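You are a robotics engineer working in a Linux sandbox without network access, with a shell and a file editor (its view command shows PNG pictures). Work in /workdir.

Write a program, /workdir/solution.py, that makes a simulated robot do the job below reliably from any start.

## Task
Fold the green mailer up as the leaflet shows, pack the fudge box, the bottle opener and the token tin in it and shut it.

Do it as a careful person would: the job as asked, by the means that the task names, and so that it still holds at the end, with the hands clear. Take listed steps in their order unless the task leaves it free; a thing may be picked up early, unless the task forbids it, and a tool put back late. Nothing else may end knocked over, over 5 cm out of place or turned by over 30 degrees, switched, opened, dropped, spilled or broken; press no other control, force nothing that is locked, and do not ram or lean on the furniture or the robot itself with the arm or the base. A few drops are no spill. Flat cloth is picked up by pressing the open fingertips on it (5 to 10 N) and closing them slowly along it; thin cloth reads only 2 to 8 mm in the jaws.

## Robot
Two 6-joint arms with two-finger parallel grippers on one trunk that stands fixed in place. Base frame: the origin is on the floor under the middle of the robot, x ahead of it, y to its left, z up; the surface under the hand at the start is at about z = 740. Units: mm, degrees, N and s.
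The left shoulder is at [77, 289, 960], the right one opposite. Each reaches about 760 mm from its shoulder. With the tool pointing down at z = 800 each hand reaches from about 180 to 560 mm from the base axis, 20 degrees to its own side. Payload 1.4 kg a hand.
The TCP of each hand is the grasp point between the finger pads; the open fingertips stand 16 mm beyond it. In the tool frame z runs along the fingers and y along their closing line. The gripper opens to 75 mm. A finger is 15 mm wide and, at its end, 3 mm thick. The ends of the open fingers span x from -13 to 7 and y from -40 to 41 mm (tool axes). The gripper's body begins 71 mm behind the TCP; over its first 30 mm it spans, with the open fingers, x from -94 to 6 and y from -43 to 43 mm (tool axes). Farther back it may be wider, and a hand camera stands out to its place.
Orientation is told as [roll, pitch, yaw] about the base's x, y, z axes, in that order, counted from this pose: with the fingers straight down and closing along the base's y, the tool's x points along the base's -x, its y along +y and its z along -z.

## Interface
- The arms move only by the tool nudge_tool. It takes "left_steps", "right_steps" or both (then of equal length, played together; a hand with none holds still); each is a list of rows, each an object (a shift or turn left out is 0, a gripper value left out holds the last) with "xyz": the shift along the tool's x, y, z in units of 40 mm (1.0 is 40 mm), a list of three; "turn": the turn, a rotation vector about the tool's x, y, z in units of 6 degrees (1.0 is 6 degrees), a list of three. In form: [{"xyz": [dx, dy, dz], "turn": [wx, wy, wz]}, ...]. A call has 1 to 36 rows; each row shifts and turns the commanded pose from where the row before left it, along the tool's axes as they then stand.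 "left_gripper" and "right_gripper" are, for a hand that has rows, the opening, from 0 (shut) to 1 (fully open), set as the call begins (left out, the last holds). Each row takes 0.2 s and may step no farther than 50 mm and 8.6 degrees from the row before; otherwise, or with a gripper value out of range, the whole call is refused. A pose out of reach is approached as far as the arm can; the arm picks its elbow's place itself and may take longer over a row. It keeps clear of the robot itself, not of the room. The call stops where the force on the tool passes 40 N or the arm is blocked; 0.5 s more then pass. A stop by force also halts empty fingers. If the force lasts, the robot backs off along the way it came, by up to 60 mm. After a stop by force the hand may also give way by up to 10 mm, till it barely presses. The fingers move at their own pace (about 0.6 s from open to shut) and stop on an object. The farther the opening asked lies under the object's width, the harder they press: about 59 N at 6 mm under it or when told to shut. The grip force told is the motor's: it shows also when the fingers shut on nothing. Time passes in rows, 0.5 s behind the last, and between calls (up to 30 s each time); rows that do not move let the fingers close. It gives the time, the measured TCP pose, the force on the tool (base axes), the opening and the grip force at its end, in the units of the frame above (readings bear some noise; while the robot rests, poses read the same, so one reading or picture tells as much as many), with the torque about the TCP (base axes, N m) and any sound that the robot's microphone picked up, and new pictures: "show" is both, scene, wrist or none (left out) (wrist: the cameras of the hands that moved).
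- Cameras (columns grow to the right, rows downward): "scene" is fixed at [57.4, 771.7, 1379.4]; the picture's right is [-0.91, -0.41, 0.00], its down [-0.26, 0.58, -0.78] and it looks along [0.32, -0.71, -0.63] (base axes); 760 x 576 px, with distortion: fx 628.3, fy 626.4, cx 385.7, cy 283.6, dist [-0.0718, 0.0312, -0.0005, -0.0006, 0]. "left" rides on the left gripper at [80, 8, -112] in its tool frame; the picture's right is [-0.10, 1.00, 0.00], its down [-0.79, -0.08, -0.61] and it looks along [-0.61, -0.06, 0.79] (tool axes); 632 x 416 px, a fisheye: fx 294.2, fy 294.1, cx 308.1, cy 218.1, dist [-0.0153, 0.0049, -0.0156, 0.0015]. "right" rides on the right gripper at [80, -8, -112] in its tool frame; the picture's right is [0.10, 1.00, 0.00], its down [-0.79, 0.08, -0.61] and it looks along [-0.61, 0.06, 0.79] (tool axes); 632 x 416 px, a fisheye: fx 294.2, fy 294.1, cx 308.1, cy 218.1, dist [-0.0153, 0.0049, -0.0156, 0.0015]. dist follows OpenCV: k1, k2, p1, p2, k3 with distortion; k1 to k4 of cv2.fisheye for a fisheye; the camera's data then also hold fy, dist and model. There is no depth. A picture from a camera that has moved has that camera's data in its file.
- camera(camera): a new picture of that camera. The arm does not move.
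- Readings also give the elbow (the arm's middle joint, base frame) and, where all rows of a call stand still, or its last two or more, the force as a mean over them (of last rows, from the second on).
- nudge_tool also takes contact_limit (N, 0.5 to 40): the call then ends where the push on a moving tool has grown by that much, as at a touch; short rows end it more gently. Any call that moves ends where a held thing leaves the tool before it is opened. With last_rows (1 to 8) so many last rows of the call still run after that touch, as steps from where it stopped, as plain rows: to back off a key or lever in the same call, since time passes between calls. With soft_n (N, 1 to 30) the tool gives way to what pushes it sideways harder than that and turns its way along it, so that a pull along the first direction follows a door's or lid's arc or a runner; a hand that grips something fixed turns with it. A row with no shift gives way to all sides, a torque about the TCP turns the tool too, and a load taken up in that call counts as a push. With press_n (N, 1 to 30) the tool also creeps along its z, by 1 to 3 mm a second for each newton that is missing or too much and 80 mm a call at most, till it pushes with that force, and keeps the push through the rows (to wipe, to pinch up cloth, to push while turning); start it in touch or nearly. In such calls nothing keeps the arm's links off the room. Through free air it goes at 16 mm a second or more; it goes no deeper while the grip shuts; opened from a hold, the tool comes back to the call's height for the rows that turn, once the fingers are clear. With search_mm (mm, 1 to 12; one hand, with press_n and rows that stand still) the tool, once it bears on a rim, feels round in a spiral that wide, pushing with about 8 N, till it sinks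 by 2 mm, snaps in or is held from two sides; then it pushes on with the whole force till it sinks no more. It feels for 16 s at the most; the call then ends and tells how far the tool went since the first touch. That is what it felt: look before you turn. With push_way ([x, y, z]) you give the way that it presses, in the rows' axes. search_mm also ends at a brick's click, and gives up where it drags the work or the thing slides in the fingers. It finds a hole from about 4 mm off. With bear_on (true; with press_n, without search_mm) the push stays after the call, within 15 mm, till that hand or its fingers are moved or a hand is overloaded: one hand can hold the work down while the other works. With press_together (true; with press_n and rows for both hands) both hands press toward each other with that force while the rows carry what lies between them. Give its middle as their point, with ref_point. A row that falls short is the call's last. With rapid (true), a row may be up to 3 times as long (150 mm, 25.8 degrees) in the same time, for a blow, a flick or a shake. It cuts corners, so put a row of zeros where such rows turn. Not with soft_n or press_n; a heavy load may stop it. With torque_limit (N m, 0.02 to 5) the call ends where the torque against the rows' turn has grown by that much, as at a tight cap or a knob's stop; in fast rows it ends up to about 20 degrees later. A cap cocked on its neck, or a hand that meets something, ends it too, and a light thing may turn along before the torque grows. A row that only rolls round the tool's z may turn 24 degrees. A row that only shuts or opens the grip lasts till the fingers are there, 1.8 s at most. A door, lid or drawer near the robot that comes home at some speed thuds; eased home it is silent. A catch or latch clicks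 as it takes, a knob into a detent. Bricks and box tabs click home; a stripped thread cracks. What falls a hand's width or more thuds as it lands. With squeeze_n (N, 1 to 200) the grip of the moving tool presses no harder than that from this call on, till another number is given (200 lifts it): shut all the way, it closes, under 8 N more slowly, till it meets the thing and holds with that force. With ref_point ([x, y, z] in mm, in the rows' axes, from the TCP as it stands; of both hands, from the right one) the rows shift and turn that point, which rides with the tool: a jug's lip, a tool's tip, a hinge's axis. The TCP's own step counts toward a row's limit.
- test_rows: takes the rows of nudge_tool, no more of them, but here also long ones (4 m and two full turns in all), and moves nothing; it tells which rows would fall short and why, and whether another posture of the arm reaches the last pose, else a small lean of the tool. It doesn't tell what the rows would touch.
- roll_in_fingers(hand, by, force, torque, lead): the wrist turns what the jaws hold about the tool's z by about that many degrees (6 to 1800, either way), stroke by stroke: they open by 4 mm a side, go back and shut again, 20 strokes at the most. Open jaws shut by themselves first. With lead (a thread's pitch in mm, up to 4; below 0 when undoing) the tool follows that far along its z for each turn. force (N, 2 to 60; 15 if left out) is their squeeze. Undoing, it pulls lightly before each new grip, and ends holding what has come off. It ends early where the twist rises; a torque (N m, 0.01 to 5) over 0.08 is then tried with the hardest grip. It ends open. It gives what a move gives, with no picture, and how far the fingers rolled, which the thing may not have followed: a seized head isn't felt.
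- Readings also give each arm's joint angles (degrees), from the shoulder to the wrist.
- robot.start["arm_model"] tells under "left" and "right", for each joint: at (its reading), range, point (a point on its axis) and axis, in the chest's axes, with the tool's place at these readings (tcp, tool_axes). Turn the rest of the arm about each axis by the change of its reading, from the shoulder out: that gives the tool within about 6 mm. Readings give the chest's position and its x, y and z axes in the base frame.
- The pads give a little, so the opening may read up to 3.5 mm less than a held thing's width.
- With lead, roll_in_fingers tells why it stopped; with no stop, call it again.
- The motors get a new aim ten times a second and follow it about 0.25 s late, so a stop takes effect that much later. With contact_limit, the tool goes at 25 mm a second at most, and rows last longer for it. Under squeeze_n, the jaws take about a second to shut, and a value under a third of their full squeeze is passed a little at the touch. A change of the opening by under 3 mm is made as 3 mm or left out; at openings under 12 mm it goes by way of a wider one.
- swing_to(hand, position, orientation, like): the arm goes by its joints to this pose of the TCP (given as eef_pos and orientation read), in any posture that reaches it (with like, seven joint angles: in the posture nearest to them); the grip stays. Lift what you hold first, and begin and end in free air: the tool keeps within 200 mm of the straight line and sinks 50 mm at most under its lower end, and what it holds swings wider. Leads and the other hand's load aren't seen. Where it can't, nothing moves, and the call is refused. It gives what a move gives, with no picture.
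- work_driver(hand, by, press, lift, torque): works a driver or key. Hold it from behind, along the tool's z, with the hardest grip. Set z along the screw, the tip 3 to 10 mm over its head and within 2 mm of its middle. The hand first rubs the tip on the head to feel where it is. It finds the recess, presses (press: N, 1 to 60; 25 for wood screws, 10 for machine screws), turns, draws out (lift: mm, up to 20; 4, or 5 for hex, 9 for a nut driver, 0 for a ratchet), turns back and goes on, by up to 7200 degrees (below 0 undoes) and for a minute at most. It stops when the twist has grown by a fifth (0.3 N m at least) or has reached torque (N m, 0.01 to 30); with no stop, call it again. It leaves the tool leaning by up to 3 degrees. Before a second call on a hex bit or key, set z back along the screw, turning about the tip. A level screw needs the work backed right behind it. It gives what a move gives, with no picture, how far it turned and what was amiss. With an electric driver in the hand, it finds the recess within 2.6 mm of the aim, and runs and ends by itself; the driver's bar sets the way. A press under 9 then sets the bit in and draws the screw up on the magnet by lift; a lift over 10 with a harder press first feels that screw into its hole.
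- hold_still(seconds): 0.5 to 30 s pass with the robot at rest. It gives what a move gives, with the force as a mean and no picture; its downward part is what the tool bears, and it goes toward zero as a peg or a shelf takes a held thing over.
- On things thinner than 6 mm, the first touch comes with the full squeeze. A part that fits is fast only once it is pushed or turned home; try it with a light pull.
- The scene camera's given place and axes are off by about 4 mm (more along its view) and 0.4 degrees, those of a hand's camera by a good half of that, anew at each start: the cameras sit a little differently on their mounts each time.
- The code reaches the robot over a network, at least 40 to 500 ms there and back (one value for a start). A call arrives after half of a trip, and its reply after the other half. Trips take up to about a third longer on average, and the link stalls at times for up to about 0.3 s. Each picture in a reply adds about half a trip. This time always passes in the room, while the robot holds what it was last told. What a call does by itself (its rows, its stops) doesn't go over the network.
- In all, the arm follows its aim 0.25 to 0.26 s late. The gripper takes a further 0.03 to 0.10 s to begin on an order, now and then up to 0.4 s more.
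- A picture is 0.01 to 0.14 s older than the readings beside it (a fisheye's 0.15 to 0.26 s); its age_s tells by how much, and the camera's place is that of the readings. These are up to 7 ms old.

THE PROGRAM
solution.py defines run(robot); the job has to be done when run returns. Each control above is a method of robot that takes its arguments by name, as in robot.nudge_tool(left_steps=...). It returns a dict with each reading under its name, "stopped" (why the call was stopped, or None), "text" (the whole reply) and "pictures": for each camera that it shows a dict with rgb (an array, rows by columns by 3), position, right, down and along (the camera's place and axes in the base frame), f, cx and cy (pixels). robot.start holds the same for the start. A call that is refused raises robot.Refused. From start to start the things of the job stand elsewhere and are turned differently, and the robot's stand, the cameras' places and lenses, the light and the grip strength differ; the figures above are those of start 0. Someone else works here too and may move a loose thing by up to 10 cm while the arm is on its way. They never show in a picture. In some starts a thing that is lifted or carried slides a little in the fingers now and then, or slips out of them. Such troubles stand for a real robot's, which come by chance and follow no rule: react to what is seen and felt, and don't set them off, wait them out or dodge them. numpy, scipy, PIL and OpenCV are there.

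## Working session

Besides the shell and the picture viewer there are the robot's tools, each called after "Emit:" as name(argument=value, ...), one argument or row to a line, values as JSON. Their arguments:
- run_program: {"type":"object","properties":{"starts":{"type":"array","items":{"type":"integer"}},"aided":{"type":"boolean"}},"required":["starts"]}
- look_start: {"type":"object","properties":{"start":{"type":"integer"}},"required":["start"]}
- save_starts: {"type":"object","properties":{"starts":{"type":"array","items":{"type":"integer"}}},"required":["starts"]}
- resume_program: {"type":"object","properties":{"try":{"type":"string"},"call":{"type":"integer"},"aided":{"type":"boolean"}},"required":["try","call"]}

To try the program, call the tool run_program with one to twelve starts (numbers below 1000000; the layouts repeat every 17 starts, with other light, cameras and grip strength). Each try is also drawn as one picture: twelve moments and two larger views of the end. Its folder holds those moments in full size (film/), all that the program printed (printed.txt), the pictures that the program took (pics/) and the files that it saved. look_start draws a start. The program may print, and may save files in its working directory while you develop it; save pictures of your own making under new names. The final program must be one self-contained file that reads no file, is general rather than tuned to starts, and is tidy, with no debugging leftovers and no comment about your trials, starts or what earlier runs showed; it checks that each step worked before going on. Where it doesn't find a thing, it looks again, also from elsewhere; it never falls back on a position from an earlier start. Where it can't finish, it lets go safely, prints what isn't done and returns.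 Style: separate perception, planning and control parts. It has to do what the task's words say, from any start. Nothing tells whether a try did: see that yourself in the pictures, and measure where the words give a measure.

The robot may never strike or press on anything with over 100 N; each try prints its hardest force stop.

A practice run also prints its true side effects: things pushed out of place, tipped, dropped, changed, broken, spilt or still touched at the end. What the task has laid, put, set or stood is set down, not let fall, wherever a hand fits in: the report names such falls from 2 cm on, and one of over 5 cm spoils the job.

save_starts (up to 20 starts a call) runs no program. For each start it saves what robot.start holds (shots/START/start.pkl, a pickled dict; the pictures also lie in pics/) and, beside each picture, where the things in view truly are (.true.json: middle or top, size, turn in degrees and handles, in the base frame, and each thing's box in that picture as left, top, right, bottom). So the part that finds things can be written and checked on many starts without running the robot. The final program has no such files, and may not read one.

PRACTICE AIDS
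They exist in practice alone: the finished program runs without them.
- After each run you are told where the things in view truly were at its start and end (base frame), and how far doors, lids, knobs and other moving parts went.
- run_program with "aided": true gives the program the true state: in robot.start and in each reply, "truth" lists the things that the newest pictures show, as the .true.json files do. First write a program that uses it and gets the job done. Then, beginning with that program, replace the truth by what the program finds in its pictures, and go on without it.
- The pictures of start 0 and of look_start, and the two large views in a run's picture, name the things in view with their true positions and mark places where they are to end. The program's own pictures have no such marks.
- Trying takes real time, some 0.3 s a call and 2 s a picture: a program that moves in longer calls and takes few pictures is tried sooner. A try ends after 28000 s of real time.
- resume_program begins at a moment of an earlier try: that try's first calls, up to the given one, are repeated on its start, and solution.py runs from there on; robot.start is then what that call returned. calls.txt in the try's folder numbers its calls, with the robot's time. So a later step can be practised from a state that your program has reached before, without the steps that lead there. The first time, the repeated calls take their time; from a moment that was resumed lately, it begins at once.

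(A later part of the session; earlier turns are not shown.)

```bash
cd /workdir; ls; wc -l src/*.py; cat src/k_fold.py
```

```text
cam.py
cling.py
col0.py
col1.py
col2.py
col3.py
col4.py
dry.py
dryall
ed.py
ev.py
fit0.pkl
fit0.py
fit1.py
fit2.py
fit3.py
fit4.py
hull.py
last
layouts.pkl
lg
lg2
lib0.py
mk
mont.py
mv.py
pics
plan.py
retries.py
runs
sg
share.py
shots
solution.py
solution_058.py
solution_063.py
solution_066.py
src
src_047
src_048
src_050
src_051
src_052
src_054
src_056
src_058
src_063
start0
t1.py
t2.py
t3.py
t4.py
tidy.py
tl.py
top.py
vis.py
x
   143 src/a_geom.py
    77 src/b_kin.py
    85 src/c_mailer.py
    52 src/d_things.py
    89 src/e_cam.py
   252 src/f_see.py
   162 src/g_plan.py
   248 src/h_ctl.py
   132 src/i_scout.py
    75 src/j_hands.py
   351 src/k_fold.py
   146 src/l_pack.py
   150 src/m_close.py
   102 src/n_job.py
  2064 total


# ======================================================================
# Control: folding the walls
# ======================================================================

class Folder(Hands):
    """From the flat blank to the open box."""

    def turn_sideways(self):
        """Press a fingertip of each hand on the blank and slide it on toward its sideways pose.
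        The fingertips slip on the card, so aim the farther the more the last slide fell short."""
        short = 0 if self.slid_to is None else abs(gap(self.slid_to, self.box)[5])
        rig, boxes = self.rig, turning_way(self.box, self.table, min(0.6 * short, 12))
        stages = int(np.abs(gap(boxes[1:], boxes[:-1])[:, 5].sum()) / 62) + 1
        boxes = boxes[np.linspace(0, (len(boxes) - 1) / stages, 7).round().astype(int)]
        ways = {}
        for arm, spot in zip(rig.arms, drag_spots(boxes, self.table)):
            track = np.array([apply(box, spot) for box in boxes])
            ways[arm] = hand(track, -30 * arm.outward, arm.easy_lean(track) + [0, 12 if arm is rig.left else -20])
            log("spot", spot)
        rig.travel({arm: shift(0, 0, 110) @ way[0] for arm, way in ways.items()}, grips=dict.fromkeys(ways, 0), rest=0)
        self.come_down({arm: way[0] for arm, way in ways.items()})
        reach = {arm: np.linalg.norm(way[-1, :3, 3] - way[0, :3, 3]) for arm, way in ways.items()}
        press = {arm: 5 + 8 * reach[arm] / max(reach.values()) for arm in ways}   # the pivot rubs less if it is pressed lightly
        rig.press({arm: -press[arm] * UP for arm in ways})
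        trim = {arm: np.zeros(3) for arm in ways}
        pushes = {arm: press[arm] * (TABLE_FRICTION * unit(np.diff(way[:, :3, 3], axis=0)) - UP) for arm, way in ways.items()}
        for part in ([0, 1], [2, 3], [4, 5], [5], [5]):
            rig.move({arm: way[1:][part] for arm, way in ways.items()},
                     speed=70, push={arm: pushes[arm][part] + trim[arm] for arm in ways})
            for arm in ways:
                trim[arm] = np.clip(trim[arm] + 0.15 * gap(arm.goal, arm.pose)[:3] * [1, 1, 0], -5, 5)
                note(f"slid {np.round(trim[arm], 1)}", arm, Bench(np.eye(4)))
        rig.move({arm: shift(0, 0, 6) @ arm.pose for arm in ways}, speed=40)
        self.lift(*ways)
        self.box = self.slid_to = boxes[-1]

    def sideways_bench(self):
        """With +x toward the robot; also the arms by the front wall and by the lid."""
        return Bench(self.box, -1, np.clip((self.box[0, 3] - 345) / 75, 0.1, 1)), self.rig.right, self.rig.left

    def pinch_up(self, arm, bench, edge, out, span, yaw, lean, squeeze=8, tilts=(26, 38)):
        """Raise a flat flap a little: one pad takes its edge, the other stands on the card behind its crease."""
        rig = self.rig
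        edge, out = np.array([*edge, 0.0]), np.array([*out, 0.0])
        axis, heel = np.cross(out, UP), edge - span * out + BOARD * UP

        def stance(width, tilt, back=0):
            return bench.place(turn_about(heel, tilt * axis) @ hand(heel + (width / 2 - back) * out, yaw, bench.slack * lean))

        above = stance(75, -2, (75 - span) * 0.4)
        rig.move({arm: [shift(0, 0, z) @ above for z in (60, 12)]}, grips={arm: 75}, rest=2, squeeze_n=squeeze)
        rig.settle(arm)
        rig.move({arm: above}, speed=30, rest=0)
        rig.press({arm: -5 * UP}, 0.3)
        note("landed", arm, bench)
        rig.grip({arm: span})
        note("gathered", arm, bench)
        heel += ((bench.tip(arm) - heel) @ out - span / 2) * out
        rig.move({arm: stance(span, -2)}, push={arm: -6 * UP}, rest=0)
        rig.press({arm: bench.wrench(-18 * UP, -8 * out)}, 0.6)
        on_heel = bench.wrench(-18 * UP - 3 * out, -span / 2 * out)
        for top in tilts:
            rig.grip({arm: span - 6})
            note("shut", arm, bench)
            rig.move({arm: [stance(span, t) for t in np.linspace(0, top, 4)[1:]]}, push={arm: on_heel}, speed=150)
            note("tilted", arm, bench)
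            if top < tilts[-1]:
                rig.move({arm: [stance(75, top), stance(75, top / 2), stance(75, 0)]}, grips={arm: 75}, speed=100,
                         push={arm: bench.wrench(-18 * UP, -25 * out)})
                note("again", arm, bench)
                rig.move({arm: stance(span, 0)}, push={arm: bench.wrench(-18 * UP, -25 * out)}, rest=0)
        rig.grip({arm: 75}, squeeze_n=200)
        rig.move({arm: shift(*bench.vector(25 * out + 60 * UP)) @ arm.goal}, speed=100)
        note("pinched", arm, bench)

    def loosen_front(self):
        bench, arm, _ = self.sideways_bench()
        self.pinch_up(arm, bench, (30, -121.8), (0, -1), 67, 180, (22, 0))

    def loosen_tuck(self):
        bench, _, arm = self.sideways_bench()
        self.pinch_up(arm, bench, (0, 294.4), (0, 1), 65, 180, (22, 0))

    def push_wall(self, name, angles, bench, worker, grip, holder, stand, along=0, rest=3):
        """Push a long wall through these angles, near its top."""
        def tip(angle):
            return on_panel(name, {name: angle}, [along, np.sign(PANELS[name][1][1]) * 111, -3.2])

        forces = [wall_force(a) * unit(tip(a + 1) - tip(a - 1)) if a > before else np.zeros(3)
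                  for a, before in zip(angles, [2 * angles[0] - angles[1], *angles])]
        self.sweep(worker, bench.hand([tip(a) for a in angles], *grip), bench.vector(forces), holder, stand, 70, rest)
        note("pushed", worker, bench)

    def flatten(self, name, bench, worker, grips, holder, stand, along=0):
        """Press a long wall that leans far in almost flat, so that it springs back to upright."""
        def tip(angle):
            return on_panel(name, {name: angle}, [along, np.sign(PANELS[name][1][1]) * 112, -2])

        angles = np.array([148, 154, 160, 160, 160, 160])
        forces = [(wall_force(a) + 0.3 * (a - 138)) * unit(tip(a + 1) - tip(a - 1)) for a in angles]
        self.drive(worker, bench.hand([tip(a) for a in angles], *grips), bench.vector(forces), holder, stand, bench, 1, 0.4)

    def fold_back(self):
        bench, holder, worker = self.sideways_bench()
        grip, stand = (180, (8, 52)), bench.hand([12, -32, 2], 180, (12, -52))
        self.come_down({worker: bench.hand([0, 307, 3], *grip), holder: stand}, 50, grips={worker: 0, holder: 0})
        self.rig.press({holder: -PIN * UP})
        self.sweep(worker, bench.hand([[0, 307, 5], [0, 282, 5]], *grip), bench.vector([0, -1, 0]), holder, stand, 40, 2)
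        note("under", worker, bench)
        tips = [on_panel("tuck", {"back": 42 * t, "lid": 18 * t, "tuck": 15 + 10 * t}, [0, 294.4, -3.2])
                - 14 * unit([0, 0.7, 1]) for t in np.linspace(0.15, 1, 7)]
        self.sweep(worker, bench.hand(tips, *grip), 0, holder, stand, 80)
        note("raised", worker, bench)
        tips = [on_panel("lid", {"back": back, "lid": lid}, [0, y, -3.2])
                for back, lid, y in ((52, 18, 215), (60, 14, 170), (68, 8, 130))]
        self.sweep(worker, bench.hand(tips, *grip), bench.vector([[0, -1, 0.5], [0, -2.5, 0.5], [0, -4, 1]]), holder, stand, 80)
        note("slid", worker, bench)
        self.push_wall("back", np.linspace(75, 140, 6), bench, worker, grip, holder, stand, rest=0)
        self.flatten("back", bench, worker, (180, (8, 40)), holder, stand)
        self.push_wall("back", [140, 120, 100, 85, 70], bench, worker, grip, holder, stand, rest=0)
        self.rig.move({worker: bench.hand([0, 130, 50], *grip), holder: holder.goal @ shift(0, 0, -45)},
                      grips={holder: 14}, wait=4, speed=60)
        note("holder up", holder, bench)
        self.rig.move({holder: shift(*bench.vector([0, -65, 50])) @ holder.goal})
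        note("holder off", holder, bench)

    def fold_front(self):
        bench, worker, stop = self.sideways_bench()
        stand = bench.hand([30, 65, 0], 180, (10, 45))
        # wall angle, lean of the hand, the fingertips' y and z, force along y and z
        way = np.array([[19, 16, -136, 5, 0, 0], [19, 16, -120, 5, 4, 0], [27, 13, -118, 11, 6, 0],
                        [36, 10, -115, 17, 6, 0], [48, 6, -108, 25, 6, 0], [60, 3, -98, 32, 6, -0.5],
                        [75, 0, -83, 39, 6, -1], [90, 0, -67, 44, 6, -1.5], [105, 0, -49, 48, 7, -2],
                        [118, 10, -35, 47, 7.5, -3], [130, 20, -27, 42, 7.5, -5], [141, 28, -20, 35, 7.5, -7]])
        poses = bench.hand([[30, y, z] for y, z in way[:, 2:4]], 180, [[15, -lean] for lean in way[:, 1]])
        forces = bench.vector([[0, y, z] for y, z in way[:, 4:]])
        self.come_down({worker: poses[0], stop: stand}, 45, grips={worker: 0, stop: 0})
        self.rig.press({stop: -PIN * UP})
        self.drive(worker, poses[1:], forces[1:], stop, stand, bench)
        self.flatten("front", bench, worker, (180, (15, -28)), stop, stand, 30)
        self.push_wall("front", [140, 120, 100, 85, 70], bench, worker, (180, (15, -25)), stop, stand, 30, 0)
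        self.rig.move({worker: bench.hand([30, -130, 110], 180, (15, -20)),
                       stop: shift(*bench.vector([0, 90, 70])) @ stop.goal}, wait=2)

    def turn_square(self):
        """Take the mailer by its front wall and turn it on toward its square pose."""
        rig = self.rig
        arm, way = plan_turn([rig.right, rig.left], self.box, square_pose(self.table))
        rig.travel({arm: shift(0, 0, 85) @ way[0]}, grips={arm: 50}, rest=0)
        rig.move({arm: [shift(0, 0, 40) @ way[0], way[0]]}, speed=120, rest=2)
        self.grip_card(arm)
        note("gripped", arm, Bench(self.box))
        in_hand = inv(arm.pose) @ self.box
        rig.move({arm: way}, speed=120, rest=2)
        self.box = laid_flat(arm.pose @ in_hand)
        rig.grip({arm: 40})
        self.lift(arm, by=80)

    def pin_base(self, side):
        """The other arm pins the mailer at its far end, while the arm on this side works."""
        holder, far = self.arm_at(-side), Bench(self.box, -side)
        stand = far.hand([44, -15, 2], 84, (13, -25))
        self.rig.move({holder: shift(0, 0, 110) @ stand}, grips={holder: 0}, speed=200, rest=0)
        self.come_down({holder: stand}, 40)
        self.rig.press({holder: -PIN * UP})
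        note("pinned", holder, far)
        return holder, stand

    def fold_ears(self, side):
        bench, worker = Bench(self.box, side), self.arm_at(side)
        self.rig.move({worker: bench.hand([200, -10, 110], 35, (30, -10))}, grips={worker: 0})
        holder, stand = self.pin_base(side)
        # ear angle, the hand's yaw and lean
        back_grips = [[-58, 62, 41, 0], [0, 55, 42, -8], [22, 45, 39, -20], [45, 35, 32, -30], [90, 22, 21, -40],
                      [147, 20, 20, -40]]
        front_grips = [[-58, 20, 25, -15], [90, 20, 22, -5], [140, 20, 27, 0]]
        for wall, way, grips in (("back", 1, np.array(back_grips)), ("front", -1, np.array(front_grips))):
            if self.angles[wall + " ear", side] > 70:
                continue
            ear = wall + " ear", 1

            def tip(angle, lever=33):
                height = np.interp(angle, [-60, 0, 45], [24, 20, 15]) if wall == "back" else 15
                return on_panel(ear, {wall: 88, ear: angle}, [95 + lever, way * (59 + height), -6])

            def pose(angle, lever=33):
                yaw, *lean = [np.interp(angle, grips[:, 0], column) for column in grips.T[1:]]
                return bench.hand(tip(angle, lever), yaw, lean)

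            start, around = pose(-60, 44), np.array([[75, -35, 45], [55, 18, 15], [12, 18, 4], [0, 3, 0]]) * [1, way, 1]
            for part, speed in ((around[:2], 140), (around[2:], 80)):
                self.sweep(worker, [shift(*bench.vector(v)) @ start for v in part], 0, holder, stand, speed, 0)
            note("behind", worker, bench)
            angles = [-30, 0, 22, 45, 68, 90, 110, 127, grips[-1, 0]]
            forces = bench.vector([wall_force(a + 25, 40, 36) * unit((tip(a + 1) - tip(a - 1)) * [1, 1, 0]) for a in angles])
            self.steer({worker: [pose(a) for a in angles], holder: [stand] * len(angles)},
                       {worker: forces, holder: -forces - PIN * UP})
            self.dwell(3)
            back = [pose(a) for a in (120, 85, 48)]
            self.sweep(worker, back + [shift(*bench.vector([55, -25 * way, 45])) @ back[-1]], 0, holder, stand, 130, 0)
            note("let go", worker, bench)
        self.lift(holder, by=110)

    def right_walls(self, side, walls):
        """Pinch an ear and draw it down to the floor and a little up again; that stands its wall upright."""
        rig, arm, bench = self.rig, self.arm_at(side), Bench(self.box, side)
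        holder, _ = self.pin_base(side)
        for wall in walls:
            inward = np.array([1, -1 if wall == "back" else 1, 1])
            hold = bench.hand([96, -29, 42] * inward, 90, (0, -46 if wall == "back" else -27))
            rig.travel({arm: shift(*bench.vector([30, 0, 0])) @ hold @ shift(0, 0, -90)}, grips={arm: 40}, rest=0)
            self.come_down({arm: hold}, 45)
            self.grip_card(arm, squeeze_n=8)
            note("ear held", arm, bench)
            rig.move({arm: shift(*bench.vector([-1, 7, -5.5] * inward)) @ hold},
                     push={arm: bench.vector([0, 1.5, -3] * inward)}, speed=30)
            rig.press({arm: bench.vector([0, 3, -8] * inward)}, 0.6)
            note("ear down", arm, bench)
            rig.move({arm: shift(*bench.vector([0, -2.2, 1.6] * inward)) @ arm.pose}, rest=2)
            rig.settle(arm)
            note("ear up", arm, bench)
            rig.move({arm: [arm.goal @ shift(0, 0, -z) for z in (20, 75)]}, grips={arm: 36}, wait=4, squeeze_n=200)
            note("ear free", arm, bench)
        self.lift(holder, by=110)

    def raise_side(self, side):
        """Tip the mailer by its front wall, so that a finger gets under the flat side, and lift that side."""
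        rig, worker, holder = self.rig, self.arm_at(side), self.arm_at(-side)
        outer, top, inner = (("outer", 1), ("top", 1), ("inner", 1))
        bench, far, lean = Bench(self.box, side), Bench(self.box, -side), (48, -8)
        hold = hand([35, -61, 44], 180, (8, -2))
        rig.travel({holder: far.place(shift(0, 0, 75) @ hold), worker: bench.hand([255, -15, 110], 90, lean)},
                   grips={holder: 45, worker: 0}, rest=0)
        rig.move({holder: [far.place(shift(0, 0, z) @ hold) for z in (40, 0)],
                  worker: bench.hand([[255, -15, z] for z in (60, 25)], 90, lean)}, rest=2)
        self.grip_card(holder)
        in_hand = inv(holder.pose) @ self.box
        rig.move({holder: far.place(turn_about([98, 0, 0], [0, 8, 0]) @ hold)}, push={holder: 1.0 * UP}, speed=60)
        note("tipped", holder, far)
        rig.move({worker: bench.hand([[245, -15, 9], [216, -15, 9]], 90, lean)}, speed=60)
        note("under", worker, bench)
        rig.move({holder: far.place(hold)}, speed=60)
        self.box = laid_flat(holder.pose @ in_hand)
        bench = Bench(self.box, side)
        rig.grip({holder: 30})
        note("down", holder, far)
        self.lift(holder, by=50)
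        holder, stand = self.pin_base(side)
        tips = [on_panel(inner, {outer: 45 * t, top: 17 * t, inner: 15 * t}, [228.7, -15, -3.2])
                - 13 * unit([0.6, 0, 1]) for t in np.linspace(0.25, 1, 5)]
        self.sweep(worker, bench.hand(tips + [[125, -15, 75]], 90, lean), bench.vector([-1, 0, 0.5]), holder, stand, 70)
        note("raised", worker, bench)
        rig.grip({worker: 47})
        return holder, stand

    def reach_around_side(self, side):
        """Take a side that is half rolled between the open fingers."""
        worker, bench = self.arm_at(side), Bench(self.box, side)
        self.rig.travel({worker: bench.place(straddle(47, 48, 100, 85))}, grips={worker: 47})
        holder, stand = self.pin_base(side)
        around = [straddle(47, 48, *spot) for spot in ((55, 75), (37, 52), (45, 25))]
        self.sweep(worker, bench.place(around), 0, holder, stand, 80)
        note("around", worker, bench)
        return holder, stand

    def roll_over(self, bench, worker, holder, stand):
        """The open fingers stand the outer wall up and roll the rest over it."""
        def go(stages, push, speed):
            poses = bench.place([straddle(47, *stage) for stage in stages])
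            self.sweep(worker, poses, bench.vector(push), holder, stand, speed, 2)
            note(f"rolling {push[0]:.1f}", worker, bench)

        go([(48, 53, 8)], [-2, 0, 0], 80)
        go([(32, 53, 2), (18, 54)], [-1, 0, -1.5], 80)
        push = np.array([-1, 0, -2.0])
        for stage in ((12, 52), (5, 44), (0, 33)):
            push[0] += 0.25 * (gap(worker.goal, worker.pose)[:3] @ bench.vector([1, 0, 0]))
            go([stage], push, 60)
            push += [-0.7, 0, -0.7]
        self.rig.move({worker: bench.place(straddle(28, -3, 20))},
                      push={worker: bench.vector([-2, 0, -4])}, speed=40, grips={worker: 28})
        note("near", worker, bench)

    def lock_tabs(self, side):
        """Squeeze the double wall and draw it down till its tabs click."""
        rig, worker, bench, clicks = self.rig, self.arm_at(side), Bench(self.box, side), self.rig.clicks

        def go(tilt, height, push=(0, 0, 0), **options):
            rig.move({worker: bench.place(straddle(11, tilt, height))}, push={worker: bench.vector(push)}, **options)

        for force in (18, 23, 23):
            go(0, 25, (-1, 0, 0), speed=30, grips={worker: 0}, rest=3)
            note("shut", worker, bench)
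            if not 6 < worker.width < 12:
                raise Trouble("the side wall is not between the fingers")
            bench = Bench(bench.frame @ shift(bench.tip(worker)[0] - 95, 0, 0) @ np.diag([side, 1, 1, 1]), side)
            try:
                go(-5, 23, -8 * UP, speed=30, grips={worker: 0}, squeeze_n=force - 2)
                note("tilt", worker, bench)
                go(-3, 15, -force * UP, speed=15)
                note("dragged", worker, bench)
                rig.move({worker: worker.pose}, rest=0)
            finally:
                if rig.clicks > clicks:
                    self.locked.add(side)
            go(0, 27, grips={worker: 45 if side in self.locked else 15}, wait=2, rest=0, squeeze_n=200)
            note("open", worker, bench)
            if side in self.locked:
                break
        go(3, 82, grips={worker: 45})
        if side in self.locked:
            self.press_home(side, bench)

    def press_home(self, side, bench):
        """Press on the top of a rolled side; if the fingertips slide off it, aim a little to the other side."""
        rig, arm, spot = self.rig, self.arm_at(side), np.array([91.0, -10, 65])
        for _ in range(3):
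            top = bench.hand(spot, 48, (4, -25))
            rig.move({arm: [shift(0, 0, z) @ top for z in (20, 9)]}, grips={arm: 0}, rest=2)
            rig.settle(arm)
            rig.move({arm: top}, speed=30)
            rig.press({arm: -15 * UP})
            note("pressed", arm, bench)
            x, _, z = bench.tip(arm)
            if z > 56:
                self.pressed.add(side)
                return
            spot[0] += 4 * np.sign(95 - x)
            rig.move({arm: shift(0, 0, 85 - z) @ arm.pose})

    def roll_side(self, side):
        if side in self.locked and self.angles["outer", side] > 80:
            self.press_home(side, Bench(self.box, side))
            self.lift(self.arm_at(side), by=100)
            return
        half_rolled = self.angles["outer", side] > 30
        if -side not in self.locked:
            self.right_walls(-side, ["back", "front"] if half_rolled else ["back"])
        holder, stand = self.reach_around_side(side) if half_rolled else self.raise_side(side)
        try:
            self.roll_over(Bench(self.box, side), self.arm_at(side), holder, stand)
            self.lock_tabs(side)
        finally:
            if side in self.locked:
                self.angles.update({("inner", side): 90, ("back ear", side): 89, ("front ear", side): 89})
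        self.lift(*self.rig.arms, by=100)

    def is_rolled(self, side):
        return side in self.pressed and self.angles["outer", side] > 80
```

```bash
cd /workdir; cat src/h_ctl.py; cat src/j_hands.py
```

```text
# ======================================================================
# Control: the arms, commanded in true room coordinates
# ======================================================================

TIP = np.array([0.0, 0, 16])   # the shut fingertips in the tool's frame
HAND_BALLS = np.array([[-25, 0, -35, 25], [-43, 25, -85, 30], [-43, -25, -85, 30], [-70, 0, -85, 28],
                       [85, 0, -118, 28], [-43, 0, -166, 45]], float)   # middle and radius, in the tool's frame
STAND = np.array([[0, 0, 835], [163, 440, 20]])                         # middle and half size
JOINT_MARGINS = np.array([5, 5, 20, 5, 5, 5])                           # a nearly straight elbow makes the arm sway
FORCE_STEP = 7.0   # a push changes by no more than this from row to row


def wrenches(forces):
    """Forces, with a torque of zero where none is given."""
    forces = np.atleast_2d(forces)
    return np.pad(forces, ((0, 0), (0, 6 - forces.shape[1])))


class Arm:
    def __init__(self, name, start):
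        self.name = name
        self.chain = Chain(start["arm_model"][name], np.array(start["chest position"]))
        self.errors = ERROR_MEAN.copy()
        self.outward = 1 if name == "left" else -1
        self.sightings, self.tips, self.wood = [], [], None
        self.heading = np.zeros(6)
        self.push = np.zeros(6)   # the force and torque that the present aim is meant to give
        self.lags = np.array([-FRICTION_LAG, FRICTION_LAG])
        self.run_up = np.zeros(6)
        self.take(start)
        self.aim, self.aim_q, self.goal_q = self.reading, self.q, self.q
        self.mount = self.nominal_mount = inv(self.reading) @ View(start["pictures"][name]).pose

    def take(self, reply):
        turn = Rotation.from_euler("xyz", reply[self.name + "_orientation"], degrees=True).as_matrix()
        self.reading = frame(turn @ DOWN, reply[self.name + "_eef_pos"])
        self.q = self.chain.solve(self.reading, np.array(reply[self.name + "_joint angles"])[JOINTS])[0]
        self.force = np.array(reply.get(self.name + "_mean force", reply[self.name + "_wrist_force"]))
        self.width = reply[self.name + "_gripper_width"]

    @property
    def link_q(self):
        """The links' angles: the motors' angles less the play in the gears."""
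        return self.q - BACKLASH * np.clip((self.aim_q - self.q) / FRICTION_LAG, -1, 1)

    @property
    def pose(self):
        """Where the fingertips truly are."""
        return self.chain.true_pose(self.link_q, self.errors) @ shift(*TIP)

    @property
    def goal(self):
        """Where the fingertips were last sent."""
        return self.chain.true_pose(self.goal_q, self.errors) @ shift(*TIP)

    def camera_at(self, q):
        return self.chain.true_pose(q, self.errors) @ self.mount

    def easy_lean(self, points):
        """The lean toward the shoulder that brings points on the table well within reach."""
        home = self.chain.points[0, :2] - np.asarray(points)[..., :2]
        return unit(home) * np.maximum(0, np.linalg.norm(home, axis=-1, keepdims=True) - 440) * 0.23

    def bearing(self, point):
        """The direction from the shoulder to a point."""
        x, y = np.asarray(point)[:2] - self.chain.points[0, :2]
        return np.degrees(np.arctan2(y, x))

    def posture(self, poses):
        """Joint angles for fingertip poses, found from the arm's middle posture, and by how much each is missed."""
        return self.chain.solve(poses @ shift(*-TIP), MIDDLE_POSTURE, self.errors)

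    def ease(self, poses, obstacles=None):
        """How far from joint limits (degrees), the stand and obstacles (mm) the poses are; below 0 they won't do."""
        q, miss = self.posture(poses)
        limits = (np.minimum(q - self.chain.limits[:, 0], self.chain.limits[:, 1] - q) - JOINT_MARGINS).min(-1)
        tool = self.chain.read_pose(q)
        balls = (tool[..., None, :3, :3] @ HAND_BALLS[:, :3, None])[..., 0] + tool[..., None, :3, 3]
        stand = (np.linalg.norm(np.maximum(0, np.abs(balls - STAND[0]) - STAND[1]), axis=-1) - HAND_BALLS[:, 3]).min(-1)
        room = limits + 99 if obstacles is None else (distances(balls, obstacles) - HAND_BALLS[:, 3]).min(-1)
        return np.minimum.reduce([limits, stand - 26, room - 12]) - 10 * (miss > 1) * miss

    def joints_for(self, poses):
        """Joint angles along a way of fingertip poses, from the present posture on, and by how much each is missed."""
        q, miss = self.chain.solve(poses @ shift(*-TIP), self.goal_q, self.errors)
        for _ in range(4):
            first = (miss > 1).argmax()
            if first:
                q[first:], miss[first:] = self.chain.solve(poses[first:] @ shift(*-TIP), q[first - 1], self.errors)
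        return q, miss

    def plan(self, poses, forces):
        """Joint aims that follow the poses in spite of friction, and push with the forces."""
        q, miss = self.joints_for(poses)
        if miss.max() > 5:
            raise Trouble(f"the {self.name} hand cannot reach {np.round(poses[miss.argmax(), :3, 3])}")
        jacobian = self.chain.jacobian(q, TIP) * np.repeat([np.degrees(1e-3), 1], 3)[:, None]
        aims = []
        for row, extra in zip(q, (jacobian * forces[..., None]).sum(1) / STIFFNESS):
            moved = row - self.goal_q
            self.heading = np.clip(self.heading + moved / 0.15, -1, 1)
            self.run_up = np.where(moved * self.run_up >= 0, self.run_up + moved, moved)
            aims.append(row + self.lead(self.heading) + extra)
            self.goal_q = row
        self.push = forces[-1]
        return np.array(aims)

    def lead(self, heading):
        """How far the aim has to run ahead of joints that move this way."""
        return self.lags.mean(0) + heading * ((self.lags[1] - self.lags[0]) / 2 + BACKLASH)

    def learn_lags(self):
        """After a free move, note how far each joint that ran a good way stayed behind its aim."""
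        for way, sign in enumerate((-1, 1)):
            lag = sign * np.clip(sign * (self.aim_q - self.q), 0.3 * FRICTION_LAG, 1.7 * FRICTION_LAG)
            self.lags[way] += np.where(sign * self.run_up > 3, 0.25 * (lag - self.lags[way]), 0)

    def correction(self):
        """A joint aim that takes each joint the rest of the way to its goal."""
        miss = self.goal_q - self.link_q
        lag = self.aim_q - self.q
        far = np.abs(miss) > 0.15
        onward = lag * np.sign(miss) > 0.6 * FRICTION_LAG
        aim = np.where(onward, self.aim_q + 0.8 * miss, self.goal_q + self.lead(0.8 * np.sign(miss)))
        self.heading = np.where(far, np.sign(miss), self.heading)
        return np.where(far, aim, self.aim_q)


class Rig:
    """Both arms."""

    def __init__(self, robot):
        self.robot = robot
        self.left, self.right = Arm("left", robot.start), Arm("right", robot.start)
        self.arms = [self.left, self.right]
        self.reply = robot.start
        self.load = None   # what is being carried
        self.clicks = 0

    def take(self, reply):
        self.reply = reply
        self.clicks += str(reply.get("heard")).count("click")
        for arm in self.arms:
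            arm.take(reply)

    def send(self, aims, grips=None, **options):
        """Play joint aims, {arm: rows}."""
        count = max(len(a) for a in aims.values())
        tracks = {arm: np.vstack([arm.aim_q, a] + [a[-1:]] * (count - len(a))) for arm, a in aims.items()}
        strides = np.array([gap(p[1:], p[:-1]) for p in (arm.chain.read_pose(t) for arm, t in tracks.items())])
        parts = np.maximum(np.linalg.norm(strides[..., :3], axis=-1) / 45, np.linalg.norm(strides[..., 3:], axis=-1) / 8)
        times = np.concatenate([i + np.arange(1, n + 1) / n for i, n in enumerate(parts.max(0).astype(int) + 1)])
        while len(times):
            call = dict(options)
            for arm, track in tracks.items():
                q = np.array([np.interp(times[:36], np.arange(count + 1), joint) for joint in track.T]).T
                poses = arm.chain.read_pose(q)
                steps = inv(np.concatenate([[arm.aim], poses[:-1]])) @ poses
                call[arm.name + "_steps"] = [{"xyz": (s[:3, 3] / 40).tolist(), "turn": (unrot(s) / 6).tolist()}
                                             for s in steps]
                if grips and arm in grips:
                    call[arm.name + "_gripper"] = float(np.clip(grips[arm] / 75, 0, 1))
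                arm.aim, arm.aim_q = poses[-1], q[-1]
            self.take(self.robot.nudge_tool(**call))
            times = times[36:]
            if self.reply["stopped"] or "short by" in self.reply["text"]:
                log("STOP", self.reply["stopped"], [l for l in self.reply["text"].split("\n") if "short" in l])
                return self.recover(tracks, grips, options)

    def recover(self, tracks, grips, options):
        """A stop cancels the aims of both arms. Fingers that merely slid off the card go on; all else is trouble."""
        reason = self.reply["stopped"] or "a hand fell short of its pose"
        done = sum(np.abs(track[1:] - arm.q).sum(1) for arm, track in tracks.items()).argmin()
        rest = {arm: tracks[arm][1 + done:] if arm in tracks else arm.aim_q[None] for arm in self.arms}
        wishes = {arm: (arm.goal_q, arm.push) for arm in self.arms}
        for arm in self.arms:
            self.anchor(arm)
        if self.load or "left the tool" not in reason:
            raise Trouble(reason)
        for arm in self.arms:
            arm.goal_q, arm.push = wishes[arm]
        self.send({arm: np.vstack([np.linspace(arm.q, rows[0], 3, endpoint=False), rows]) for arm, rows in rest.items()},
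                  grips, **options)

    def anchor(self, arm):
        """After a stop, give the arm a known aim again: the pose that it is in."""
        arm.aim, arm.aim_q, arm.goal_q, arm.push = arm.reading, arm.q, arm.q, np.zeros(6)
        turn = Rotation.from_matrix(arm.aim[:3, :3] @ DOWN).as_euler("xyz", degrees=True)
        with suppress(self.robot.Refused):
            self.take(self.robot.swing_to(hand=arm.name, position=arm.aim[:3, 3].tolist(), orientation=turn.tolist()))

    def move(self, paths, speed=150, push=None, grips=None, wait=0, rest=1, **options):
        """Take the fingertips through poses, {arm: poses}, in step with each other. push: {arm: force or forces}."""
        ways = {arm: np.concatenate([[arm.goal], np.reshape(p, (-1, 4, 4))]) for arm, p in paths.items()}
        legs = np.array([gap(w[1:], w[:-1]) for w in ways.values()])
        lengths = np.maximum(np.linalg.norm(legs[..., :3], axis=-1), 4 * np.linalg.norm(legs[..., 3:], axis=-1)).max(0)
        marks = np.concatenate([[0], np.cumsum(lengths + 1e-3)])
        pushes = {arm: wrenches((push or {}).get(arm, np.zeros(3))) + np.zeros((len(lengths), 1)) for arm in ways}
        ramp = int(max(np.linalg.norm((pushes[arm][0] - arm.push)[:3]) for arm in ways) / FORCE_STEP)
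        count, wait = int(marks[-1] / (0.2 * speed)) + 1, max(wait, ramp)
        at = np.interp(np.arange(1 - wait, count + 1) / count * marks[-1], marks, np.arange(len(marks)))
        leg = np.minimum(at.astype(int), len(lengths) - 1)
        aims = {}
        for (arm, way), steps in zip(ways.items(), legs):
            poses = nudged(way[leg], steps[leg] * (at - leg)[:, None])
            forces = pushes[arm][leg]
            forces[:ramp] = np.linspace(arm.push, forces[0], ramp + 2)[1:-1]
            rows = arm.plan(poses, forces)
            aims[arm] = np.vstack([rows] + [rows[-1:]] * rest)
        self.send(aims, grips, **options)
        if rest >= 2 and not push:
            for arm in aims:
                arm.learn_lags()

    def travel(self, goals, speed=220, rest=2, **options):
        """Straight through free air to poses, {arm: pose}, turning the hand the way that its joints allow."""
        paths = {}
        for arm, goal in goals.items():
            by_joints = arm.chain.true_pose(np.linspace(arm.goal_q, arm.posture(goal)[0], 9)[1:], arm.errors) @ shift(*TIP)
            by_joints[-1] = goal
            straight = frame(by_joints[:, :3, :3], np.linspace(arm.goal[:3, 3], goal[:3, 3], 9)[1:])
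            paths[arm] = straight if arm.joints_for(straight)[1].max() < 1 else by_joints
        self.move(paths, speed, rest=rest, **options)

    def press(self, forces, first=0.08):
        """Lean on what the fingertips touch, building the forces up gently."""
        shares = [s for s in (0.08, 0.16, 0.3, 0.6, 1, 1) if s >= first]
        self.send({arm: arm.plan(np.array([arm.goal] * len(shares)), arm.push + np.outer(shares, wrenches(force) - arm.push))
                   for arm, force in forces.items()})

    def settle(self, *arms, within=1.2, tries=3):
        """Bring free hands the last millimetres to their goals."""
        for _ in range(tries):
            off = [arm for arm in arms if np.linalg.norm(arm.pose[:3, 3] - arm.goal[:3, 3]) > within]
            if off:
                self.send({arm: np.array([arm.correction()] * 2) for arm in off})

    def grip(self, widths, **options):
        self.send({arm: arm.aim_q[None] for arm in widths}, widths, **options)

    def look(self, arm):
        """A new picture from a hand's camera, placed by the error model."""
        view = View(self.robot.camera(camera=arm.name)["pictures"][arm.name])
        view.arm, view.q, view.pose = arm, arm.link_q, arm.camera_at(arm.link_q)
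        arm.wood = view.name_colours(arm.wood, arm.mount, arm.width)
        return view


# ======================================================================
# Control: moves that several steps share
# ======================================================================

TABLE_FRICTION = 0.55
PIN = 18   # the force that keeps the mailer from sliding


class Hands(Scout):
    """Two hands at work on the mailer."""

    def __init__(self, rig):
        super().__init__(rig)
        self.slid_to = None    # where the last slide was meant to leave the blank
        self.locked = set()    # the sides whose tabs were heard to lock
        self.pressed = set()   # the sides, and the lid, that were felt to be pressed home

    def arm_at(self, side):
        """The arm on the robot's left (-1) or right (1)."""
        return self.rig.left if side == LEFT else self.rig.right

    def lies_at(self, target, within, turned):
        off = gap(self.box, target)
        return np.linalg.norm(off[:2]) < within and abs(off[5]) < turned

    def lift(self, *arms, by=60):
        """Straight up; the fingers part first, so that nothing clings to them."""
        self.rig.move({arm: shift(0, 0, by) @ arm.goal for arm in arms},
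                      grips={arm: max(arm.width, 14) for arm in arms}, wait=3)

    def come_down(self, poses, height=70, **options):
        """From above along the fingers, and slowly for the last bit."""
        self.rig.move({arm: [shift(*p[:3, 2] * z / p[2, 2]) @ p for z in (height, 15)] for arm, p in poses.items()},
                      speed=180, rest=2, **options)
        self.rig.move({arm: shift(0, 0, 2) @ p for arm, p in poses.items()}, speed=40)

    def grip_card(self, *arms, **options):
        self.rig.grip(dict.fromkeys(arms, 0), **options)
        if not all(1 < arm.width < 5 for arm in arms):
            raise Trouble("the fingers missed the card")

    def sweep(self, worker, poses, forces, holder, stand, speed=60, rest=1):
        """One hand pushes along poses while the other pins the base against that push."""
        forces = np.zeros((len(poses), 3)) + forces
        self.rig.move({worker: poses, holder: [stand] * len(poses)}, speed=speed, rest=rest,
                      push={worker: forces, holder: forces * [-1, -1, 0] - PIN * UP})

    def drive(self, worker, poses, forces, holder, stand, bench, stride=2, gain=0.15):
        """Sweep in short stretches, and push harder or softer by how far the hand lags after each."""
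        extra = aside = 0
        for first in range(0, len(poses), stride):
            part = slice(first, first + stride)
            ways = unit(forces[part])
            self.sweep(worker, poses[part], forces[part] + extra * ways + aside * bench.vector([1, 0, 0]), holder, stand, 70)
            note(f"drive {extra:.1f} {aside:.1f}", worker, bench)
            lag = gap(worker.goal, worker.pose)[:3]
            extra = np.clip(extra + gain * lag @ ways[-1], -2, 9)
            aside = np.clip(aside + 0.1 * lag @ bench.vector([1, 0, 0]), -3, 3)

    def steer(self, ways, forces, grips=None, gain=0.12):
        """Follow poses one by one, {arm: poses}; the expected forces are trimmed by how far each hand lags."""
        trim = {arm: np.zeros(3) for arm in ways}
        for i in range(max(len(way) for way in ways.values())):
            self.rig.move({arm: way[i] for arm, way in ways.items()}, push={arm: forces[arm][i] + trim[arm] for arm in ways},
                          speed=70, grips=grips)
            for arm in ways:
                trim[arm] = np.clip(trim[arm] + gain * gap(arm.goal, arm.pose)[:3], -3, 3)
                note(f"steer {np.round(trim[arm] @ self.box[:3, :3], 1)}", arm, Bench(self.box))

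    def dwell(self, seconds=5):
        """A crease that is held for some seconds springs back less."""
        self.rig.take(self.rig.robot.hold_still(seconds=seconds))
        note("held")
```

```bash
cd /workdir; cat src/n_job.py; cat mk; cat tidy.py
```

```text
# ======================================================================
# Control: the job
# ======================================================================

# changes: the crease angles that the action is meant to leave; first: a stage that has to hold before each try
Stage = namedtuple("Stage", "name action changes done tries first", defaults=[None])


class Job(Folder, Packer, Closer):
    """The stages, their checks and their retries."""

    def stages(self):
        """The job in its order."""
        def both(name, angle):
            return {(name, LEFT): angle, (name, RIGHT): angle}

        def folded(least):
            return lambda: all(self.angles[name] > angle for name, angle in least.items())

        def sideways(within, turned):
            return Stage("turn the blank", self.turn_sideways, {},
                         lambda: self.lies_at(sideways_pose(self.table), within, turned), 14)

        def square(within, turned):
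            return Stage("turn the mailer", self.turn_square, {"front": 88},
                         lambda: self.lies_at(square_pose(self.table), within, turned), 5)

        still_sideways, still_square = sideways(35, 14), square(30, 10)
        yield Stage("clear the space", self.clear_space, {}, lambda: not self.in_the_way(), 12)
        yield sideways(15, 6)
        yield Stage("loosen the front wall", self.loosen_front, {"front": 20}, folded({"front": 10}), 8, still_sideways)
        yield Stage("loosen the tuck", self.loosen_tuck, {"tuck": 21}, folded({"tuck": 10}), 8, still_sideways)
        yield Stage("raise the back wall", self.fold_back, {"back": 91, "lid": -6, "tuck": 18, **both("back ear", -40)},
                    folded({"back": 82}), 3, still_sideways)
        yield Stage("raise the front wall", self.fold_front, {"front": 90, **both("front ear", -29)}, folded({"front": 82}), 3)
        yield square(20, 6)
        for side, hand_name in ((LEFT, "left"), (RIGHT, "right")):
            ears = [("back ear", side), ("front ear", side)]
            yield Stage(f"fold the {hand_name} ears", partial(self.fold_ears, side),
                        {**dict.fromkeys(ears, 84), "back": 83, "front": 83}, folded(dict.fromkeys(ears, 70)), 4, still_square)
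        for side, hand_name in ((RIGHT, "right"), (LEFT, "left")):
            yield Stage(f"roll the {hand_name} side", partial(self.roll_side, side),
                        {("outer", side): 90, ("top", side): 90, "back": 88, "front": 88},
                        partial(self.is_rolled, side), 4, still_square)
        for item in self.items:
            yield Stage(f"pack the {item.name}", partial(self.pack, item), {}, partial(self.is_packed, item), 12, still_square)
        yield Stage("crease the lid", self.crease_lid, {"lid": 53, "tuck": 20, **both("wing", -11)}, folded({"lid": 38}), 3)
        yield Stage("fold the wings", self.fold_wings, {"lid": 39, "tuck": 4, **both("wing", 87)}, folded(both("wing", 72)), 3)
        creased = Stage("crease the tuck", self.crease_tuck, {"lid": 70, "tuck": 30}, folded({"tuck": 18}), 3)
        yield creased
        yield Stage("tuck the lid in", self.tuck_in, {"lid": 91, "tuck": 88}, folded({"lid": 75, "tuck": 75}), 4, creased)
        yield Stage("shut the lid", self.shut_lid, {"lid": 91}, lambda: "lid" in self.pressed and self.angles["lid"] > 78, 3)

    def back_off(self):
        """Put back what is carried, let go, and draw both hands out along their fingers and then up."""
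        rig = self.rig
        for _ in range(3):
            if rig.load and rig.load.item.fills(rig.load.arm.width):
                arm, item, _ = rig.load
                with suppress(Trouble):
                    rig.move({arm: arm.goal @ shift(0, 0, min(0, arm.goal[2, 3] - TABLE_Z - 100))}, speed=60)
                    self.set_down(item.pose, 90)
        rig.load = None
        for arm in rig.arms:
            if arm.goal[2, 3] < 900:
                with suppress(Trouble):
                    rig.move({arm: [arm.pose @ shift(0, 0, -z) for z in (5, 70)]}, grips={arm: min(75, arm.width + 16)},
                             wait=3, speed=80, squeeze_n=200)
                    rig.move({arm: shift(0, 30 * arm.outward, max(0, 900 - arm.goal[2, 3])) @ arm.goal})

    def achieve(self, stage):
        """Work at a stage, and measure the mailer after each try, until it is done."""
        for _ in range(stage.tries):
            if stage.done():
                return
            if stage.first:
                self.achieve(stage.first)
            try:
                stage.action()
            except Trouble as trouble:
                log("TROUBLE", trouble)
                print(f"Backing off from the step to {stage.name}: {trouble}")
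                self.back_off()
            self.locate(stage.changes)
        if not stage.done():
            raise Trouble(f"it did not work to {stage.name}")


def run(robot):
    job = Job(Rig(robot))
    to_do = list(job.stages())
    try:
        job.survey()
        while to_do:
            job.achieve(to_do[0])
            to_do.pop(0)
        print("The mailer is folded, packed and shut.")
    except (Trouble, robot.Refused) as trouble:
        job.back_off()
        print(f"Stopped: {trouble}. Not done: {', '.join(stage.name for stage in to_do)}.")
#!/usr/bin/env python3
"""./mk RUN_startS|-START FIRST LAST [free] [nodry]: stages by number; free = no override by the truth"""
import sys,glob,os,pickle,subprocess
os.chdir('/workdir');run,first,last=sys.argv[1],int(sys.argv[2]),int(sys.argv[3]);frm=None
if run[0]=='-': start=int(run[1:] or 16)
else:
    r,_,s=run.partition(':');d=glob.glob(f'/workdir/runs/{int(r):03d}_start{s}*')[0];start=int(d.split('start')[1])
    frm=(glob.glob(f'{d}/{first:02d}_*.pkl') or [d+'/99_end.pkl'])[0]
    t=pickle.load(open(frm,'rb'))['t'];C=[l.split() for l in open(d+'/calls.txt') if l.split() and l.split()[0].isdigit()]
    c=min(C,key=lambda c:abs(float(c[1])-t));print('resume',os.path.basename(d),'call',c[0],'t',t,c[1],os.path.basename(frm))
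src=''.join(open(f).read() for f in sorted(glob.glob('src/[a-y]_*.py')))
open('/tmp/lib.py','w').write(src+'\ndef log(*a): pass\n')
open('solution.py','w').write(src+open('x/dbg.py').read()+f'FROM={frm!r};FIRST={first!r};LAST={last!r};OVERRIDE={"free" not in sys.argv}\n'+open('x/dev.py').read())
if 'nodry' not in sys.argv: print(subprocess.run(['python3','dry.py',str(start%17)],capture_output=True,text=True,stdin=subprocess.DEVNULL,).stdout[-4500:])
#!/usr/bin/env python3
"""builds the deliverable from src/: drops the dev lines and checks for unused names"""
import glob,re,ast,sys
src=''.join(open(f).read() for f in sorted(glob.glob('/workdir/src/[a-y]_*.py')))
out=''.join(l for l in src.splitlines(True) if not re.match(r'\s*(log|note|note_item)\(',l))
T=ast.parse(out);loads={n.id for n in ast.walk(T) if isinstance(n,ast.Name) and isinstance(n.ctx,ast.Load)}|{n.attr for n in ast.walk(T) if isinstance(n,ast.Attribute) and isinstance(n.ctx,ast.Load)}
for f in ast.walk(T):
    if isinstance(f,(ast.FunctionDef,ast.ClassDef)) and f.name not in loads and f.name not in('run','__init__'): print('unused def',f.name)
    if isinstance(f,ast.FunctionDef):
        L={n.id for n in ast.walk(f) if isinstance(n,ast.Name) and isinstance(n.ctx,ast.Load)}
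        for v in {n.id for n in ast.walk(f) if isinstance(n,ast.Name) and isinstance(n.ctx,ast.Store)}|{a.arg for a in f.args.args}:
            if v not in L and v not in('_','self'): print('unused',v,'in',f.name)
    if isinstance(f,ast.Attribute) and isinstance(f.ctx,ast.Store) and f.attr not in loads: print('unused attr',f.attr)
for n in T.body:
    for m in ast.walk(n) if isinstance(n,ast.Assign) else []:
        if isinstance(m,ast.Name) and isinstance(m.ctx,ast.Store) and m.id not in loads: print('unused global',m.id)
    if isinstance(n,(ast.Import,ast.ImportFrom)):
        for a in n.names:
            if (a.asname or a.name) not in loads: print('unused import',a.name)
print(len(out.splitlines()),'lines; over 130 columns:',sum(len(l)>130 for l in out.splitlines()),'max',max(map(len,out.splitlines())))
open(sys.argv[1] if len(sys.argv)>1 else '/workdir/solution.py','w').write(out)
```

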